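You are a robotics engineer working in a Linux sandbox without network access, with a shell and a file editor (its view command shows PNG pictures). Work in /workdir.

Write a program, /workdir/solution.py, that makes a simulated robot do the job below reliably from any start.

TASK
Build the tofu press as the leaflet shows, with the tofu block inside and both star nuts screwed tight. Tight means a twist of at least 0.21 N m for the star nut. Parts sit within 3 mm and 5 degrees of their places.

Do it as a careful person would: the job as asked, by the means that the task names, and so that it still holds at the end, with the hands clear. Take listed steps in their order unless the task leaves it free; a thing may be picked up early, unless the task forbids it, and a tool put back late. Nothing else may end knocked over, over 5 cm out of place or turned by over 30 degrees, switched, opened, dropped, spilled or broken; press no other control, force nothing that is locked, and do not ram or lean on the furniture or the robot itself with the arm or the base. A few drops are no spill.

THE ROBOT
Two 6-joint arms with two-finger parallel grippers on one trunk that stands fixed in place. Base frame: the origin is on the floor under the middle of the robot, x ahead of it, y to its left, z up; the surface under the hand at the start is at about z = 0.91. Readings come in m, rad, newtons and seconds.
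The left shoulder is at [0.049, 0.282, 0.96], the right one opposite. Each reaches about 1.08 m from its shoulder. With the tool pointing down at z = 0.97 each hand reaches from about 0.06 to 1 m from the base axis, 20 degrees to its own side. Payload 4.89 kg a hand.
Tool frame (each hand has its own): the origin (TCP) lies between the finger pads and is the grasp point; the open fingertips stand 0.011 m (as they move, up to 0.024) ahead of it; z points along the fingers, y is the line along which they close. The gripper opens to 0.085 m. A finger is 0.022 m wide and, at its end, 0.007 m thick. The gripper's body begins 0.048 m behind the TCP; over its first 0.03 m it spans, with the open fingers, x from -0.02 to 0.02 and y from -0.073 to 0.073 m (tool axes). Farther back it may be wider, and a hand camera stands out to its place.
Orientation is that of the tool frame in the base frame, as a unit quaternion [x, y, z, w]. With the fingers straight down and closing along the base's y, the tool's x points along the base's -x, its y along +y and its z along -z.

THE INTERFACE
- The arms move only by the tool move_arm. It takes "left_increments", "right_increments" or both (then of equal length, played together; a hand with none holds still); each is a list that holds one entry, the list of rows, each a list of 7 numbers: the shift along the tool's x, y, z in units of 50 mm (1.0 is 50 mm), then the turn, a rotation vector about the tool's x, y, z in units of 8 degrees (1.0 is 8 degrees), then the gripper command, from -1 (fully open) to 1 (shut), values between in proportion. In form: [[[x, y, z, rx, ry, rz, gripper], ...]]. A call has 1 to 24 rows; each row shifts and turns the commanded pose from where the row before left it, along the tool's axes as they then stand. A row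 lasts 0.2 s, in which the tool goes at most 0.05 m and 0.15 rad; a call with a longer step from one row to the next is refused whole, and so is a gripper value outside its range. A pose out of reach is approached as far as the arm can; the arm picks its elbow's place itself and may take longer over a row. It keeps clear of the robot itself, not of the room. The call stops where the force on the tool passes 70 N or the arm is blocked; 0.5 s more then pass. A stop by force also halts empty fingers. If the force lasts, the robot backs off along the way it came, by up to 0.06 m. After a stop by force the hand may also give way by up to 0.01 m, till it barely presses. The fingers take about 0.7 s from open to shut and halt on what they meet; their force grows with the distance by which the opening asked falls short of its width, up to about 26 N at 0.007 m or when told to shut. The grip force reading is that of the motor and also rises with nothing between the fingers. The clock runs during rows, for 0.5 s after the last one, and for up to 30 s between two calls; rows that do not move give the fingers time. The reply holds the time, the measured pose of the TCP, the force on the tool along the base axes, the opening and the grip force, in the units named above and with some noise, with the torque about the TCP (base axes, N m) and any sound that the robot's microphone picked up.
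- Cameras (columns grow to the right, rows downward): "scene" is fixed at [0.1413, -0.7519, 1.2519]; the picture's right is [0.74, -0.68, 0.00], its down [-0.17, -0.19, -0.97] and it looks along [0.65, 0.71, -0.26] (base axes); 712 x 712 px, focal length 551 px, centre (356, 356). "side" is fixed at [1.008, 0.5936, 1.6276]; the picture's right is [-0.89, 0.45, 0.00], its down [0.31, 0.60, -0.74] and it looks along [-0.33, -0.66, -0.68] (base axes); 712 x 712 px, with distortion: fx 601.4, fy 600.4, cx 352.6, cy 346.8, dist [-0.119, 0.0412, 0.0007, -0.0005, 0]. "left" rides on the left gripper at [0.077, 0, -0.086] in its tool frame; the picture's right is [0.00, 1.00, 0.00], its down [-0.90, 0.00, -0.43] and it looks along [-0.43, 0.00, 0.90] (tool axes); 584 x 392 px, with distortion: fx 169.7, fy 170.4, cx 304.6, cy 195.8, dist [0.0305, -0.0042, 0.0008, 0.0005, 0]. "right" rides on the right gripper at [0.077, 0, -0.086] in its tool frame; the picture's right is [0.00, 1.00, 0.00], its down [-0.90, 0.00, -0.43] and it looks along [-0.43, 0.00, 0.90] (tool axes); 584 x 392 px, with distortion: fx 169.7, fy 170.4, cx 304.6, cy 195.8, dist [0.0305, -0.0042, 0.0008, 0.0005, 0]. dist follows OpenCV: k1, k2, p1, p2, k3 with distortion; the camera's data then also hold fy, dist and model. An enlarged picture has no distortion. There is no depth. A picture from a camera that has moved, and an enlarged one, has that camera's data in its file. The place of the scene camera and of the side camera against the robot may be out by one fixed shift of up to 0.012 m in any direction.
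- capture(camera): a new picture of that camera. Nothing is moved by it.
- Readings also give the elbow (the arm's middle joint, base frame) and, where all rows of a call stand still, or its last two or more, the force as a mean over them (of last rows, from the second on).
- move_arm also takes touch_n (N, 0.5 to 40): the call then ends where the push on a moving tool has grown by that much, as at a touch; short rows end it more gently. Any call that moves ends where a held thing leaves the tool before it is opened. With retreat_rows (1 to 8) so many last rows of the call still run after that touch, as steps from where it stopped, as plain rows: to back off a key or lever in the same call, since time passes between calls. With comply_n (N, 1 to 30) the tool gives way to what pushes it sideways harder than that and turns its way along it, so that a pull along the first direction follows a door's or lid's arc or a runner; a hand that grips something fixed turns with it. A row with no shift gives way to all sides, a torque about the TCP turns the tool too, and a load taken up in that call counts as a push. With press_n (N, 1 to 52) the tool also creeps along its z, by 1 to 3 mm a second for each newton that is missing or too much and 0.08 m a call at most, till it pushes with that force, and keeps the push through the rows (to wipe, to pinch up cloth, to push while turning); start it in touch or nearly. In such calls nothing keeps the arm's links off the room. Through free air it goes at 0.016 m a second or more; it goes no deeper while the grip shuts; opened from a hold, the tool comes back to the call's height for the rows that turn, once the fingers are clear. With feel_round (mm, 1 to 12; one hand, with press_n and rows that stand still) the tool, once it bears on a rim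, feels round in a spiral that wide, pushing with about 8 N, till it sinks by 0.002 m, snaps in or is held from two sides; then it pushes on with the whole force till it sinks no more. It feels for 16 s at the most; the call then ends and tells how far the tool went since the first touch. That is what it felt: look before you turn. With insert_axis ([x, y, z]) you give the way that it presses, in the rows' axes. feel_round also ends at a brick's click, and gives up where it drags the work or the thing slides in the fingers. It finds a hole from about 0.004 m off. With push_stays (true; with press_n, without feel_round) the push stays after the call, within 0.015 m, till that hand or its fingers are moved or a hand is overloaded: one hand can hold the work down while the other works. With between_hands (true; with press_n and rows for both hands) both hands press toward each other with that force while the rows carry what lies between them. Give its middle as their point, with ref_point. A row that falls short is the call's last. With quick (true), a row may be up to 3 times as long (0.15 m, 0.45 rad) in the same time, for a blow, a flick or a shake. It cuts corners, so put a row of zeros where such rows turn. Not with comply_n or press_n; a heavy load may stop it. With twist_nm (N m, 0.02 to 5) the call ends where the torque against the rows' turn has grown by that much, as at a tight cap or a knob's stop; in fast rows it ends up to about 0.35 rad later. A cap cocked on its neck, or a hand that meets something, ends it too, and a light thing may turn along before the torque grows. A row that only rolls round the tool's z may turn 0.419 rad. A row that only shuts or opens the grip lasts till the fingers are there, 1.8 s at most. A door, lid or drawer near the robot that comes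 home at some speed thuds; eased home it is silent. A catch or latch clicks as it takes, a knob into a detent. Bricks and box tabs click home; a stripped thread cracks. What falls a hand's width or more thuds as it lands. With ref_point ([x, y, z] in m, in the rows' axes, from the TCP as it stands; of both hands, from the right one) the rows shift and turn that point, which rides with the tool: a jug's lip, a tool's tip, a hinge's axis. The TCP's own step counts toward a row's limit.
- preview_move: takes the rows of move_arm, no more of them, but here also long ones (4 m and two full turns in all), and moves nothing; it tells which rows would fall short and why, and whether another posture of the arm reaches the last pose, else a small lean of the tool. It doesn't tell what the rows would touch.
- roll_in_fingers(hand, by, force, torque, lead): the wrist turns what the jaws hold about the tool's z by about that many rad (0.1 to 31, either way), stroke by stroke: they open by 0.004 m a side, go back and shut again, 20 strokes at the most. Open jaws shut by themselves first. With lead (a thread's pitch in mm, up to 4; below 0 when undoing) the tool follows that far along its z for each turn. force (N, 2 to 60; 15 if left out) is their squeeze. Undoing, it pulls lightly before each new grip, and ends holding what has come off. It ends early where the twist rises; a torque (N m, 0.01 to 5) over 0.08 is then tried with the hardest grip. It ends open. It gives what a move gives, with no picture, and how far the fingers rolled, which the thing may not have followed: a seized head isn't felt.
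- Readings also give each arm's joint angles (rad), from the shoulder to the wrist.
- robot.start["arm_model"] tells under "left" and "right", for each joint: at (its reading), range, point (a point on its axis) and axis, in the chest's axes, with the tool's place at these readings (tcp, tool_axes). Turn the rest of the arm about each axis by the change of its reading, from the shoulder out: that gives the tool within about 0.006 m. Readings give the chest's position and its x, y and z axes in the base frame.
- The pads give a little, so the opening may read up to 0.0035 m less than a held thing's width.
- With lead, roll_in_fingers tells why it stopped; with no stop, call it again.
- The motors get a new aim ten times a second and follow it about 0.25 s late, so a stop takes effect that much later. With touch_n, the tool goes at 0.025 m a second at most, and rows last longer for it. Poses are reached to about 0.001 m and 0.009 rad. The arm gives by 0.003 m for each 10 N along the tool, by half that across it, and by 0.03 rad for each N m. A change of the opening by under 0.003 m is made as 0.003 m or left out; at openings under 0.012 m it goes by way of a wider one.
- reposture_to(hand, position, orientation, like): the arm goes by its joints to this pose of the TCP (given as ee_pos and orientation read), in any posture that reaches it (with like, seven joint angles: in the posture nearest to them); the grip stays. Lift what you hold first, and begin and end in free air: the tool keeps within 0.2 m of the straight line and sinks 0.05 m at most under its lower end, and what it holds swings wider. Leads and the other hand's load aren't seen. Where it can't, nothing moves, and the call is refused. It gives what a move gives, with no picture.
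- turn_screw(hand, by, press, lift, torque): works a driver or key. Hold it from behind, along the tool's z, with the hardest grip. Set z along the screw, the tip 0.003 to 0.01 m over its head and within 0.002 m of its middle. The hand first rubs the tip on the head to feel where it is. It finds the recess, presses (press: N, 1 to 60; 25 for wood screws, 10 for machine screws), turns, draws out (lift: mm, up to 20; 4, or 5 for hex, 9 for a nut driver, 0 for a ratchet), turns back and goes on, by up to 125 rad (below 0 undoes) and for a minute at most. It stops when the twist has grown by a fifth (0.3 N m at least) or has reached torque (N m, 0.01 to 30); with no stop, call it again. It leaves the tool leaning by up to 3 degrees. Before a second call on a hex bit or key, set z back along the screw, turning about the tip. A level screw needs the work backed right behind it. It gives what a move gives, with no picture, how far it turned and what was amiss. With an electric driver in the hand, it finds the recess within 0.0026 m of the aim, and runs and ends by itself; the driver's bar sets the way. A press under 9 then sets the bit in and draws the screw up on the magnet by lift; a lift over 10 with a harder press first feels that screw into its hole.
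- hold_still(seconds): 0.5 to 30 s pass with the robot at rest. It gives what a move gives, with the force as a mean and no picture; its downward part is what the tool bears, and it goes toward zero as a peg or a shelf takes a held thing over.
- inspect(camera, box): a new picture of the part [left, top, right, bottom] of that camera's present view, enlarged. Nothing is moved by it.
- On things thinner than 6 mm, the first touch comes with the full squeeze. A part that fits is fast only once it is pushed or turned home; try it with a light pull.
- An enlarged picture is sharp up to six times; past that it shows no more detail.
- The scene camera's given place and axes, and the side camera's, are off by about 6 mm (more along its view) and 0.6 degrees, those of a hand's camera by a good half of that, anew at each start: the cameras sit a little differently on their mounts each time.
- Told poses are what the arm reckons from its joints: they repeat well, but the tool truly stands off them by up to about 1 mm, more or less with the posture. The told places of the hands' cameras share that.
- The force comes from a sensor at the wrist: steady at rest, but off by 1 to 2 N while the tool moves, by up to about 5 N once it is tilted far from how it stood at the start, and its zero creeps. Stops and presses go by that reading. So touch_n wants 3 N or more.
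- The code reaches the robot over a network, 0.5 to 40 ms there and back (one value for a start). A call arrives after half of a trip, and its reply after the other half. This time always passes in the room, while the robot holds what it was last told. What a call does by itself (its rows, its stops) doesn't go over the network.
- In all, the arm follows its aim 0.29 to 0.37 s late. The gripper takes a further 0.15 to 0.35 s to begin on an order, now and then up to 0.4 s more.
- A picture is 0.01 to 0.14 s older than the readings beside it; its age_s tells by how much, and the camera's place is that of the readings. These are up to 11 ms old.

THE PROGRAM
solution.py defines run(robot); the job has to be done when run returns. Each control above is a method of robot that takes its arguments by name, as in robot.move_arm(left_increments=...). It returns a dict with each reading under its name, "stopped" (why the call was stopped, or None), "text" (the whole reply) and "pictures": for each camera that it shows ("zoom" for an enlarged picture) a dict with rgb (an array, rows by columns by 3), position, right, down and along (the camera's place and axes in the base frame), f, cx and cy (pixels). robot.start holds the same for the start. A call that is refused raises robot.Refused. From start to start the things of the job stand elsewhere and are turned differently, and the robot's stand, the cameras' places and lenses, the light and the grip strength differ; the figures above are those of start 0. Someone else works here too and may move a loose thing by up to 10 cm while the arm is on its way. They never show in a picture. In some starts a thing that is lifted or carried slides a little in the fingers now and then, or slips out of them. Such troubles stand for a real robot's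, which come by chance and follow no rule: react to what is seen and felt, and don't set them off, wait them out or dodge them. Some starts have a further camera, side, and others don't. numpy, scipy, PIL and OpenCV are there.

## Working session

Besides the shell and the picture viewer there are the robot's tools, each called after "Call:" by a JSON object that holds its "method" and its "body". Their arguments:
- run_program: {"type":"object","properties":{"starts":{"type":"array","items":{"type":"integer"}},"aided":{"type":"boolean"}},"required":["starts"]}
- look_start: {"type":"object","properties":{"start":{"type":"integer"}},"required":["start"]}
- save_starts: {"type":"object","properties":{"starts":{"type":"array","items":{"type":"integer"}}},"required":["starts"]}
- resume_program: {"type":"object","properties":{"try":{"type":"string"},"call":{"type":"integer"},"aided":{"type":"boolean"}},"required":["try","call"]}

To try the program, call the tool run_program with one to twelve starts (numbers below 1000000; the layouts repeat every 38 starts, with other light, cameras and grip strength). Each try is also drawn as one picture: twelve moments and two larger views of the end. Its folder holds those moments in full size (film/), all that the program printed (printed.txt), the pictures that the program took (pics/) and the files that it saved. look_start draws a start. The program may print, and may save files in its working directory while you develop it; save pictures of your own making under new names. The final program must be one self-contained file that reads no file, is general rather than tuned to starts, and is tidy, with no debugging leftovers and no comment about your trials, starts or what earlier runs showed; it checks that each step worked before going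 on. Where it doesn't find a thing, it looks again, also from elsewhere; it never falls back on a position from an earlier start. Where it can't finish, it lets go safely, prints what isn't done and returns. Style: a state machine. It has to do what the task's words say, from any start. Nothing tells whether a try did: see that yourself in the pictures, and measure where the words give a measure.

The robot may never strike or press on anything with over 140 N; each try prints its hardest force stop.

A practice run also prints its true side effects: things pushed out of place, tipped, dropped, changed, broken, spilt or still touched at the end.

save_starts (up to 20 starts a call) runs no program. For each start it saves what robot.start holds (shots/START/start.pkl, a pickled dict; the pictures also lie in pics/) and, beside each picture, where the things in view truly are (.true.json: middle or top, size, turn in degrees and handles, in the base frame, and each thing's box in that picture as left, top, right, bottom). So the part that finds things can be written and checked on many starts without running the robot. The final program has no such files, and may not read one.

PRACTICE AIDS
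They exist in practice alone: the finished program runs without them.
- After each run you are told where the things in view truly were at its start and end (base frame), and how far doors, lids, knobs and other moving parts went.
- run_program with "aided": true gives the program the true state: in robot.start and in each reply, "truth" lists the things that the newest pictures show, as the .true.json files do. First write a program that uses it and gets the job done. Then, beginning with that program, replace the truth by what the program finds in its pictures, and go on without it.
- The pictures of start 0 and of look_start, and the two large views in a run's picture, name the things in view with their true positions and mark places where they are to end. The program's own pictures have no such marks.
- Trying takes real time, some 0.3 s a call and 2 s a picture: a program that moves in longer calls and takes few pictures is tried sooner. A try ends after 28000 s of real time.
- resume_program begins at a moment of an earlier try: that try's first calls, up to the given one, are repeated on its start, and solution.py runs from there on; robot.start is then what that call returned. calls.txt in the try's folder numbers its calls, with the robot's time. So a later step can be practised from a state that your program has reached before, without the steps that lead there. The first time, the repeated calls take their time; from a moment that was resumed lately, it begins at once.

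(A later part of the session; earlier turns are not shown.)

Call:
{"method": "run_program", "body": {"starts": [118,119,120,121,122,123,124,125,126,127,128,129]}}

```text
start 118: the program ran to its end; ended at 709 s after 282 calls; force stops 0; side effects: none; picture: runs/057_start118/film.png
truly, at the start (base frame, m): press base middle [0.789, 0.041, 0.967], turned -145.0 degrees; long mould board middle [0.932, 0.242, 0.943], turned -136.0 degrees; short mould board middle [0.872, 0.306, 0.94], turned -136.0 degrees; long mould board middle [0.962, 0.21, 0.943], turned -136.0 degrees; short mould board middle [0.902, 0.274, 0.94], turned -136.0 degrees; drain grid middle [0.528, -0.159, 0.914], turned -61.0 degrees; tofu block middle [0.589, -0.035, 0.931], turned -129.0 degrees; pressing lid middle [0.686, -0.141, 0.926], turned -129.0 degrees; press bar middle [0.687, 0.125, 0.917], turned -142.0 degrees; star nut middle [0.427, -0.131, 0.921], turned 68.0 degrees; star nut middle [0.479, -0.065, 0.921], turned -147.0 degrees; tofu dish middle [0.589, -0.035, 0.915], turned -129.0 degrees
truly, at the end (base frame, m): press base middle [0.77, 0.048, 0.967], turned -146.0 degrees; long mould board middle [0.751, 0.076, 0.952], turned -146.0 degrees; short mould board middle [0.728, 0.019, 0.955], turned 124.0 degrees; long mould board middle [0.789, 0.02, 0.952], turned -146.0 degrees; short mould board middle [0.812, 0.076, 0.955], turned 124.0 degrees; drain grid middle [0.771, 0.047, 0.934], turned 34.0 degrees; tofu block middle [0.771, 0.046, 0.955], turned -146.0 degrees; pressing lid middle [0.772, 0.047, 0.988], turned -146.0 degrees; press bar middle [0.77, 0.048, 1.011], turned -146.0 degrees; star nut middle [0.698, 0.0,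 1.029], turned 109.0 degrees; star nut middle [0.841, 0.097, 1.029], turned -67.0 degrees
truly, parts that move: kitchen scale tare button slides from 0 (shut) to 2 (open) mm: -0 at the start, -0 to -0 on the way, -0 at the end
The press is built.

start 119: the program ran to its end; ended at 1330 s after 572 calls; force stops 0; side effects: none; picture: runs/057_start119/film.png
truly, at the start (base frame, m): press base middle [0.746, 0.094, 0.967], turned -147.0 degrees; long mould board middle [0.926, 0.257, 0.943], turned -145.0 degrees; short mould board middle [0.876, 0.329, 0.94], turned -145.0 degrees; long mould board middle [0.951, 0.221, 0.943], turned -145.0 degrees; short mould board middle [0.901, 0.293, 0.94], turned -145.0 degrees; drain grid middle [0.558, -0.187, 0.914], turned -142.0 degrees; tofu block middle [0.525, 0.011, 0.931], turned -129.0 degrees; pressing lid middle [0.628, -0.097, 0.926], turned -53.0 degrees; press bar middle [0.676, 0.177, 0.917], turned -135.0 degrees; star nut middle [0.463, -0.062, 0.921], turned -151.0 degrees; star nut middle [0.431, -0.127, 0.921], turned -173.0 degrees; tofu dish middle [0.525, 0.011, 0.915], turned -129.0 degrees; trivet middle [0.707, -0.255, 0.919], turned -135.0 degrees; measuring jug middle [0.87, -0.092, 0.982], turned -105.0 degrees
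truly, at the end (base frame, m): press base middle [0.738, 0.094, 0.967], turned -147.0 degrees; long mould board middle [0.719, 0.123, 0.952], turned -148.0 degrees; short mould board middle [0.695, 0.067, 0.955], turned 123.0 degrees; long mould board middle [0.756, 0.066, 0.952], turned -148.0 degrees; short mould board middle [0.78, 0.122, 0.955], turned 122.0 degrees; drain grid middle [0.736, 0.094, 0.934], turned -148.0 degrees; tofu block middle [0.738, 0.094, 0.955], turned -147.0 degrees; pressing lid middle [0.737, 0.094, 0.988], turned 32.0 degrees; press bar middle [0.737, 0.094, 1.011], turned -148.0 degrees; star nut middle [0.81, 0.141, 1.029], turned -71.0 degrees; star nut middle [0.665, 0.048, 1.029], turned -129.0 degrees
truly, parts that move: kitchen scale tare button slides from 0 (shut) to 2 (open) mm: -0 at the start, -0 to -0 on the way, -0 at the end
insert: the long board does not go in
carry: the press is not where it was
check: the drain grid does not sit in its place
fetch: the tofu slides in the fingers
The press is built.

start 120: the program ran to its end; ended at 767 s after 278 calls; force stops 0; side effects: none; picture: runs/057_start120/film.png
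truly, at the start (base frame, m): press base middle [0.723, 0.045, 0.967], turned -134.0 degrees; long mould board middle [0.864, 0.247, 0.943], turned -150.0 degrees; short mould board middle [0.821, 0.324, 0.94], turned -150.0 degrees; long mould board middle [0.886, 0.209, 0.943], turned -150.0 degrees; short mould board middle [0.843, 0.286, 0.94], turned -150.0 degrees; drain grid middle [0.521, -0.171, 0.914], turned 148.0 degrees; tofu block middle [0.495, -0.008, 0.931], turned -128.0 degrees; pressing lid middle [0.619, -0.11, 0.926], turned -4.0 degrees; press bar middle [0.641, 0.163, 0.917], turned -143.0 degrees; star nut middle [0.422, -0.078, 0.921], turned -49.0 degrees; star nut middle [0.353, -0.138, 0.921], turned -23.0 degrees; tofu dish middle [0.495, -0.008, 0.915], turned -128.0 degrees; trivet middle [0.672, -0.29, 0.919], turned -135.0 degrees; measuring jug middle [0.834, -0.127, 0.982], turned -105.0 degrees
truly, at the end (base frame, m): press base middle [0.721, 0.047, 0.967], turned -136.0 degrees; long mould board middle [0.697, 0.072, 0.952], turned -136.0 degrees; short mould board middle [0.684, 0.013, 0.955], turned 134.0 degrees; long mould board middle [0.744, 0.023, 0.952], turned -136.0 degrees; short mould board middle [0.757, 0.082, 0.955], turned 134.0 degrees; drain grid middle [0.721, 0.047, 0.934], turned -138.0 degrees; tofu block middle [0.72, 0.048, 0.955], turned -137.0 degrees; pressing lid middle [0.721, 0.047, 0.988], turned 44.0 degrees; press bar middle [0.72, 0.048, 1.011], turned -136.0 degrees; star nut middle [0.783, 0.106, 1.029], turned 4.0 degrees; star nut middle [0.659, -0.012, 1.029], turned 59.0 degrees
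truly, parts that move: kitchen scale tare button slides from 0 (shut) to 2 (open) mm: -0 at the start, -0 to -0 on the way, -0 at the end
fetch: the drain grid is not where it was
The press is built.

start 121: the program ran to its end; ended at 734 s after 279 calls; force stops 0; side effects: none; picture: runs/057_start121/film.png
truly, at the start (base frame, m): press base middle [0.707, 0.06, 0.967], turned -136.0 degrees; long mould board middle [0.894, 0.249, 0.943], turned -118.0 degrees; short mould board middle [0.817, 0.29, 0.94], turned -118.0 degrees; long mould board middle [0.933, 0.229, 0.943], turned -118.0 degrees; short mould board middle [0.855, 0.27, 0.94], turned -118.0 degrees; drain grid middle [0.48, -0.189, 0.914], turned -116.0 degrees; tofu block middle [0.52, -0.028, 0.931], turned -130.0 degrees; pressing lid middle [0.593, -0.108, 0.926], turned -48.0 degrees; press bar middle [0.657, 0.16, 0.917], turned -140.0 degrees; star nut middle [0.346, -0.134, 0.921], turned 74.0 degrees; star nut middle [0.43, -0.091, 0.921], turned -12.0 degrees; tofu dish middle [0.52, -0.028, 0.915], turned -130.0 degrees
truly, at the end (base frame, m): press base middle [0.706, 0.06, 0.967], turned -136.0 degrees; long mould board middle [0.682, 0.085, 0.952], turned -136.0 degrees; short mould board middle [0.67, 0.026, 0.955], turned 135.0 degrees; long mould board middle [0.73, 0.036, 0.952], turned -136.0 degrees; short mould board middle [0.743, 0.096, 0.955], turned 135.0 degrees; drain grid middle [0.705, 0.061, 0.934], turned -136.0 degrees; tofu block middle [0.706, 0.061, 0.955], turned -136.0 degrees; pressing lid middle [0.706, 0.061, 0.988], turned 45.0 degrees; press bar middle [0.706, 0.06, 1.011], turned -136.0 degrees; star nut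 middle [0.645, 0.001, 1.029], turned 121.0 degrees; star nut middle [0.768, 0.12, 1.029], turned 60.0 degrees
truly, parts that move: kitchen scale tare button slides from 0 (shut) to 2 (open) mm: -0 at the start, -0 to -0 on the way, -0 at the end; dial turns from 0 (shut) to 355 (open) degrees: 0 at the start, 0 to 0 on the way, 0 at the end
The press is built.

start 122: the program ran to its end; ended at 1141 s after 255 calls; force stops 0; side effects: none; picture: runs/057_start122/film.png
truly, at the start (base frame, m): press base middle [0.797, 0.036, 0.967], turned -134.0 degrees; long mould board middle [0.965, 0.248, 0.943], turned -129.0 degrees; short mould board middle [0.897, 0.303, 0.94], turned -129.0 degrees; long mould board middle [0.999, 0.22, 0.943], turned -129.0 degrees; short mould board middle [0.931, 0.275, 0.94], turned -129.0 degrees; drain grid middle [0.574, -0.238, 0.914], turned -170.0 degrees; tofu block middle [0.592, -0.051, 0.931], turned -147.0 degrees; pressing lid middle [0.669, -0.143, 0.926], turned -64.0 degrees; press bar middle [0.714, 0.152, 0.917], turned -142.0 degrees; star nut middle [0.485, -0.156, 0.921], turned 38.0 degrees; star nut middle [0.475, -0.087, 0.921], turned 31.0 degrees; tofu dish middle [0.592, -0.051, 0.915], turned -147.0 degrees; trivet middle [0.742, -0.29, 0.919], turned -135.0 degrees
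truly, at the end (base frame, m): press base middle [0.797, 0.036, 0.967], turned -134.0 degrees; long mould board middle [0.821, 0.012, 0.952], turned -134.0 degrees; short mould board middle [0.892, 0.314, 0.94], turned -139.0 degrees; long mould board middle [1.011, 0.176, 0.915], turned -139.0 degrees; short mould board middle [0.92, 0.28, 0.94], turned -140.0 degrees; drain grid middle [0.574, -0.238, 0.914], turned -170.0 degrees; tofu block middle [0.592, -0.051, 0.931], turned -147.0 degrees; pressing lid middle [0.669, -0.143, 0.926], turned -64.0 degrees; press bar middle [0.714, 0.152, 0.917], turned -142.0 degrees; star nut middle [0.485, -0.156, 0.921], turned 38.0 degrees; star nut middle [0.475, -0.087, 0.921], turned 31.0 degrees
truly, parts that move: kitchen scale tare button slides from 0 (shut) to 2 (open) mm: -0 at the start, -0 to -0 on the way, -0 at the end; dial turns from 0 (shut) to 355 (open) degrees: 0 at the start, 0 to 0 on the way, 0 at the end
carry: stopped in row 5 (left hand): the held thing left the tool; the commanded pose is now the measured one
Not done: long board, short board, short board, drain grid, tofu, lid, bar, star nut, star nut

start 123: the program ran to its end; ended at 804 s after 323 calls; force stops 0; side effects: none; picture: runs/057_start123/film.png
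truly, at the start (base frame, m): press base middle [0.625, 0.039, 0.967], turned -134.0 degrees; long mould board middle [0.752, 0.227, 0.943], turned -131.0 degrees; short mould board middle [0.686, 0.285, 0.94], turned -131.0 degrees; long mould board middle [0.785, 0.198, 0.943], turned -131.0 degrees; short mould board middle [0.719, 0.256, 0.94], turned -131.0 degrees; drain grid middle [0.431, -0.22, 0.914], turned 67.0 degrees; tofu block middle [0.428, -0.034, 0.931], turned -133.0 degrees; pressing lid middle [0.519, -0.132, 0.926], turned 55.0 degrees; press bar middle [0.539, 0.11, 0.917], turned -143.0 degrees; star nut middle [0.316, -0.111, 0.921], turned -125.0 degrees; star nut middle [0.37, -0.137, 0.921], turned -41.0 degrees; tofu dish middle [0.428, -0.034, 0.915], turned -133.0 degrees; trivet middle [0.601, -0.29, 0.919], turned -135.0 degrees; board rack middle [0.736, 0.241, 0.916], turned -131.0 degrees; measuring jug middle [0.764, -0.127, 0.982], turned -105.0 degrees
truly, at the end (base frame, m): press base middle [0.626, 0.041, 0.967], turned -134.0 degrees; long mould board middle [0.601, 0.065, 0.952], turned -134.0 degrees; short mould board middle [0.591, 0.005, 0.955], turned 136.0 degrees; long mould board middle [0.65, 0.017, 0.952], turned -134.0 degrees; short mould board middle [0.661, 0.078, 0.955], turned 136.0 degrees; drain grid middle [0.626, 0.043, 0.934], turned 46.0 degrees; tofu block middle [0.628, 0.04, 0.955], turned -134.0 degrees; pressing lid middle [0.626, 0.041, 0.988], turned 46.0 degrees; press bar middle [0.625, 0.041, 1.011], turned -134.0 degrees; star nut middle [0.566, -0.021, 1.029], turned -57.0 degrees; star nut middle [0.686, 0.102, 1.029], turned 64.0 degrees
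truly, parts that move: kitchen scale tare button slides from 0 (shut) to 2 (open) mm: -0 at the start, -0 to -0 on the way, -0 at the end
fetch: the lid is not where it was
The press is built.

start 124: the program ran to its end; ended at 1182 s after 656 calls; force stops 0; side effects: none; picture: runs/057_start124/film.png
truly, at the start (base frame, m): press base middle [0.737, 0.009, 0.967], turned -133.0 degrees; long mould board middle [0.911, 0.189, 0.943], turned -156.0 degrees; short mould board middle [0.876, 0.269, 0.94], turned -156.0 degrees; long mould board middle [0.929, 0.148, 0.943], turned -156.0 degrees; short mould board middle [0.893, 0.229, 0.94], turned -156.0 degrees; drain grid middle [0.553, -0.254, 0.914], turned 95.0 degrees; tofu block middle [0.543, -0.074, 0.931], turned -137.0 degrees; pressing lid middle [0.605, -0.139, 0.926], turned -141.0 degrees; press bar middle [0.65, 0.085, 0.917], turned -125.0 degrees; star nut middle [0.409, -0.161, 0.921], turned 0.0 degrees; star nut middle [0.464, -0.191, 0.921], turned 146.0 degrees; tofu dish middle [0.543, -0.074, 0.915], turned -137.0 degrees; trivet middle [0.707, -0.325, 0.919], turned -135.0 degrees
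truly, at the end (base frame, m): press base middle [0.739, 0.008, 0.967], turned -136.0 degrees; long mould board middle [0.716, 0.033, 0.952], turned -136.0 degrees; short mould board middle [0.703, -0.027, 0.955], turned 134.0 degrees; long mould board middle [0.763, -0.016, 0.952], turned -136.0 degrees; short mould board middle [0.776, 0.043, 0.955], turned 134.0 degrees; drain grid middle [0.74, 0.008, 0.934], turned 44.0 degrees; tofu block middle [0.741, 0.01, 0.955], turned -136.0 degrees; pressing lid middle [0.741, 0.009, 0.988], turned -136.0 degrees; press bar middle [0.74, 0.008, 1.011], turned -136.0 degrees; star nut middle [0.678, -0.051, 1.029], turned 63.0 degrees; star nut middle [0.801, 0.068, 1.029], turned -114.0 degrees
truly, parts that move: kitchen scale tare button slides from 0 (shut) to 2 (open) mm: -0 at the start, -0 to -0 on the way, -0 at the end
fetch: the drain grid is not where it was
insert: the bar does not go in
insert: the bar does not go in
insert: the bar does not go in
insert: the bar does not go in
The press is built.

start 125: the program ran to its end; ended at 819 s after 355 calls; force stops 0; side effects: none; picture: runs/057_start125/film.png
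truly, at the start (base frame, m): press base middle [0.665, 0.074, 0.967], turned -142.0 degrees; long mould board middle [0.816, 0.27, 0.943], turned -114.0 degrees; short mould board middle [0.736, 0.305, 0.94], turned -114.0 degrees; long mould board middle [0.857, 0.252, 0.943], turned -114.0 degrees; short mould board middle [0.776, 0.288, 0.94], turned -114.0 degrees; drain grid middle [0.456, -0.182, 0.914], turned -26.0 degrees; tofu block middle [0.448, 0.015, 0.931], turned -131.0 degrees; pressing lid middle [0.517, -0.077, 0.926], turned 42.0 degrees; press bar middle [0.588, 0.176, 0.917], turned -127.0 degrees; star nut middle [0.368, -0.046, 0.921], turned -134.0 degrees; star nut middle [0.347, -0.101, 0.921], turned 154.0 degrees; tofu dish middle [0.448, 0.015, 0.915], turned -131.0 degrees
truly, at the end (base frame, m): press base middle [0.665, 0.078, 0.967], turned -141.0 degrees; long mould board middle [0.644, 0.104, 0.952], turned -141.0 degrees; short mould board middle [0.626, 0.046, 0.955], turned 129.0 degrees; long mould board middle [0.687, 0.051, 0.952], turned -141.0 degrees; short mould board middle [0.705, 0.11, 0.955], turned 129.0 degrees; drain grid middle [0.666, 0.079, 0.934], turned 40.0 degrees; tofu block middle [0.666, 0.08, 0.955], turned -140.0 degrees; pressing lid middle [0.665, 0.079, 0.988], turned 39.0 degrees; press bar middle [0.666, 0.077, 1.011], turned -141.0 degrees; star nut middle [0.732, 0.132, 1.029], turned -64.0 degrees; star nut middle [0.599, 0.024, 1.029], turned -120.0 degrees
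truly, parts that move: kitchen scale tare button slides from 0 (shut) to 2 (open) mm: -0 at the start, -0 to -0 on the way, -0 at the end; dial turns from 0 (shut) to 355 (open) degrees: 0 at the start, 0 to 0 on the way, 0 at the end
The press is built.

start 126: the program ran to its end; ended at 2052 s after 576 calls; force stops 0; side effects: none; picture: runs/057_start126/film.png
truly, at the start (base frame, m): press base middle [0.716, 0.088, 0.967], turned 44.0 degrees; long mould board middle [0.867, 0.289, 0.943], turned -138.0 degrees; short mould board middle [0.809, 0.354, 0.94], turned -138.0 degrees; long mould board middle [0.897, 0.256, 0.943], turned -138.0 degrees; short mould board middle [0.838, 0.321, 0.94], turned -138.0 degrees; drain grid middle [0.514, -0.151, 0.914], turned 64.0 degrees; tofu block middle [0.49, 0.059, 0.931], turned -141.0 degrees; pressing lid middle [0.608, -0.06, 0.926], turned -55.0 degrees; press bar middle [0.66, 0.212, 0.917], turned -148.0 degrees; star nut middle [0.423, -0.023, 0.921], turned -43.0 degrees; star nut middle [0.446, -0.099, 0.921], turned -80.0 degrees; trivet middle [0.672, -0.219, 0.919], turned -135.0 degrees; tofu dish middle [0.49, 0.059, 0.915], turned -141.0 degrees; measuring jug middle [0.834, -0.056, 0.982], turned -105.0 degrees
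truly, at the end (base frame, m): press base middle [0.719, 0.078, 0.967], turned 29.0 degrees; long mould board middle [0.702, 0.108, 0.952], turned -151.0 degrees; short mould board middle [0.675, 0.055, 0.955], turned 119.0 degrees; long mould board middle [0.736, 0.049, 0.952], turned -151.0 degrees; short mould board middle [0.763, 0.104, 0.955], turned 119.0 degrees; drain grid middle [0.72, 0.081, 0.934], turned 29.0 degrees; tofu block middle [0.72, 0.08, 0.955], turned -152.0 degrees; pressing lid middle [0.72, 0.079, 0.988], turned 29.0 degrees; press bar middle [0.719, 0.079, 1.011], turned -151.0 degrees; star nut middle [0.644, 0.036, 1.029], turned -16.0 degrees; star nut middle [0.794, 0.12, 1.029], turned -16.0 degrees
truly, parts that move: kitchen scale tare button slides from 0 (shut) to 2 (open) mm: -0 at the start, -0 to -0 on the way, -0 at the end; dial turns from 0 (shut) to 355 (open) degrees: 0 at the start, 0 to 0 on the way, 0 at the end
check: the press is not where it was
find: the base was not found
find: the base was not found
find: the base was not found
Not done: star nut

start 127: the program ran to its end; ended at 722 s after 265 calls; force stops 0; side effects: none; picture: runs/057_start127/film.png
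truly, at the start (base frame, m): press base middle [0.713, 0.085, 0.967], turned -136.0 degrees; long mould board middle [0.913, 0.264, 0.943], turned -149.0 degrees; short mould board middle [0.867, 0.339, 0.94], turned -149.0 degrees; long mould board middle [0.936, 0.227, 0.943], turned -149.0 degrees; short mould board middle [0.89, 0.302, 0.94], turned -149.0 degrees; drain grid middle [0.549, -0.112, 0.914], turned -43.0 degrees; tofu block middle [0.534, 0.011, 0.931], turned -135.0 degrees; pressing lid middle [0.629, -0.071, 0.926], turned -135.0 degrees; press bar middle [0.664, 0.19, 0.917], turned -136.0 degrees; star nut middle [0.508, -0.177, 0.921], turned -87.0 degrees; star nut middle [0.428, -0.116, 0.921], turned 131.0 degrees; tofu dish middle [0.534, 0.011, 0.915], turned -135.0 degrees; board rack middle [0.901, 0.283, 0.916], turned -149.0 degrees
truly, at the end (base frame, m): press base middle [0.713, 0.086, 0.967], turned -136.0 degrees; long mould board middle [0.69, 0.111, 0.952], turned -136.0 degrees; short mould board middle [0.678, 0.052, 0.955], turned 134.0 degrees; long mould board middle [0.737, 0.062, 0.952], turned -136.0 degrees; short mould board middle [0.75, 0.122, 0.955], turned 134.0 degrees; drain grid middle [0.714, 0.087, 0.934], turned 45.0 degrees; tofu block middle [0.715, 0.088, 0.955], turned -136.0 degrees; pressing lid middle [0.714, 0.088, 0.988], turned -136.0 degrees; press bar middle [0.714, 0.086, 1.011], turned -136.0 degrees; star nut middle [0.775, 0.146, 1.029], turned 3.0 degrees; star nut middle [0.651, 0.026, 1.029], turned -180.0 degrees
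truly, parts that move: kitchen scale tare button slides from 0 (shut) to 2 (open) mm: -0 at the start, -0 to -0 on the way, -0 at the end
The press is built.

start 128: the program ran to its end; ended at 790 s after 301 calls; force stops 0; side effects: none; picture: runs/057_start128/film.png
truly, at the start (base frame, m): press base middle [0.772, -0.039, 0.967], turned -127.0 degrees; long mould board middle [0.952, 0.182, 0.943], turned -116.0 degrees; short mould board middle [0.872, 0.221, 0.94], turned -116.0 degrees; long mould board middle [0.991, 0.163, 0.943], turned -116.0 degrees; short mould board middle [0.912, 0.202, 0.94], turned -116.0 degrees; drain grid middle [0.579, -0.266, 0.914], turned 1.0 degrees; tofu block middle [0.569, -0.095, 0.931], turned -135.0 degrees; pressing lid middle [0.662, -0.171, 0.926], turned -30.0 degrees; press bar middle [0.701, 0.083, 0.917], turned 47.0 degrees; star nut middle [0.466, -0.167, 0.921], turned -106.0 degrees; star nut middle [0.459, -0.245, 0.921], turned -22.0 degrees; tofu dish middle [0.569, -0.095, 0.915], turned -135.0 degrees; trivet middle [0.743, -0.36, 0.919], turned -135.0 degrees
truly, at the end (base frame, m): press base middle [0.753, -0.019, 0.967], turned -136.0 degrees; long mould board middle [0.777, -0.043, 0.952], turned -136.0 degrees; short mould board middle [0.717, -0.053, 0.955], turned 134.0 degrees; long mould board middle [0.73, 0.006, 0.952], turned -136.0 degrees; short mould board middle [0.79, 0.017, 0.955], turned 134.0 degrees; drain grid middle [0.753, -0.017, 0.934], turned 45.0 degrees; tofu block middle [0.752, -0.017, 0.955], turned -136.0 degrees; pressing lid middle [0.753, -0.017, 0.988], turned 44.0 degrees; press bar middle [0.753, -0.019, 1.011], turned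 44.0 degrees; star nut middle [0.691, -0.079, 1.029], turned -60.0 degrees; star nut middle [0.815, 0.04, 1.029], turned 60.0 degrees
truly, parts that move: kitchen scale tare button slides from 0 (shut) to 2 (open) mm: -0 at the start, -0 to -0 on the way, -0 at the end
The press is built.

start 129: the program ran to its end; ended at 780 s after 314 calls; force stops 0; side effects: none; picture: runs/057_start129/film.png
truly, at the start (base frame, m): press base middle [0.777, -0.095, 0.967], turned -138.0 degrees; long mould board middle [0.917, 0.086, 0.943], turned -148.0 degrees; short mould board middle [0.871, 0.161, 0.94], turned -148.0 degrees; long mould board middle [0.94, 0.049, 0.943], turned -148.0 degrees; short mould board middle [0.894, 0.124, 0.94], turned -148.0 degrees; drain grid middle [0.553, -0.349, 0.914], turned -138.0 degrees; tofu block middle [0.563, -0.163, 0.931], turned -129.0 degrees; pressing lid middle [0.686, -0.252, 0.926], turned 107.0 degrees; press bar middle [0.693, -0.029, 0.917], turned -142.0 degrees; star nut middle [0.447, -0.232, 0.921], turned 75.0 degrees; star nut middle [0.52, -0.282, 0.921], turned -53.0 degrees; tofu dish middle [0.563, -0.163, 0.915], turned -129.0 degrees; trivet middle [0.743, -0.431, 0.919], turned -135.0 degrees
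truly, at the end (base frame, m): press base middle [0.75, -0.107, 0.967], turned -140.0 degrees; long mould board middle [0.729, -0.08, 0.952], turned -140.0 degrees; short mould board middle [0.712, -0.139, 0.955], turned 130.0 degrees; long mould board middle [0.773, -0.133, 0.952], turned -140.0 degrees; short mould board middle [0.79, -0.074, 0.955], turned 130.0 degrees; drain grid middle [0.752, -0.105, 0.934], turned -140.0 degrees; tofu block middle [0.753, -0.105, 0.955], turned -140.0 degrees; pressing lid middle [0.752, -0.106, 0.988], turned 40.0 degrees; press bar middle [0.751, -0.107, 1.011], turned -140.0 degrees; star nut middle [0.685, -0.162, 1.029], turned 121.0 degrees; star nut middle [0.816, -0.052, 1.029], turned 0.0 degrees
truly, parts that move: kitchen scale tare button slides from 0 (shut) to 2 (open) mm: -0 at the start, -0 to -0 on the way, -0 at the end
The press is built.
```

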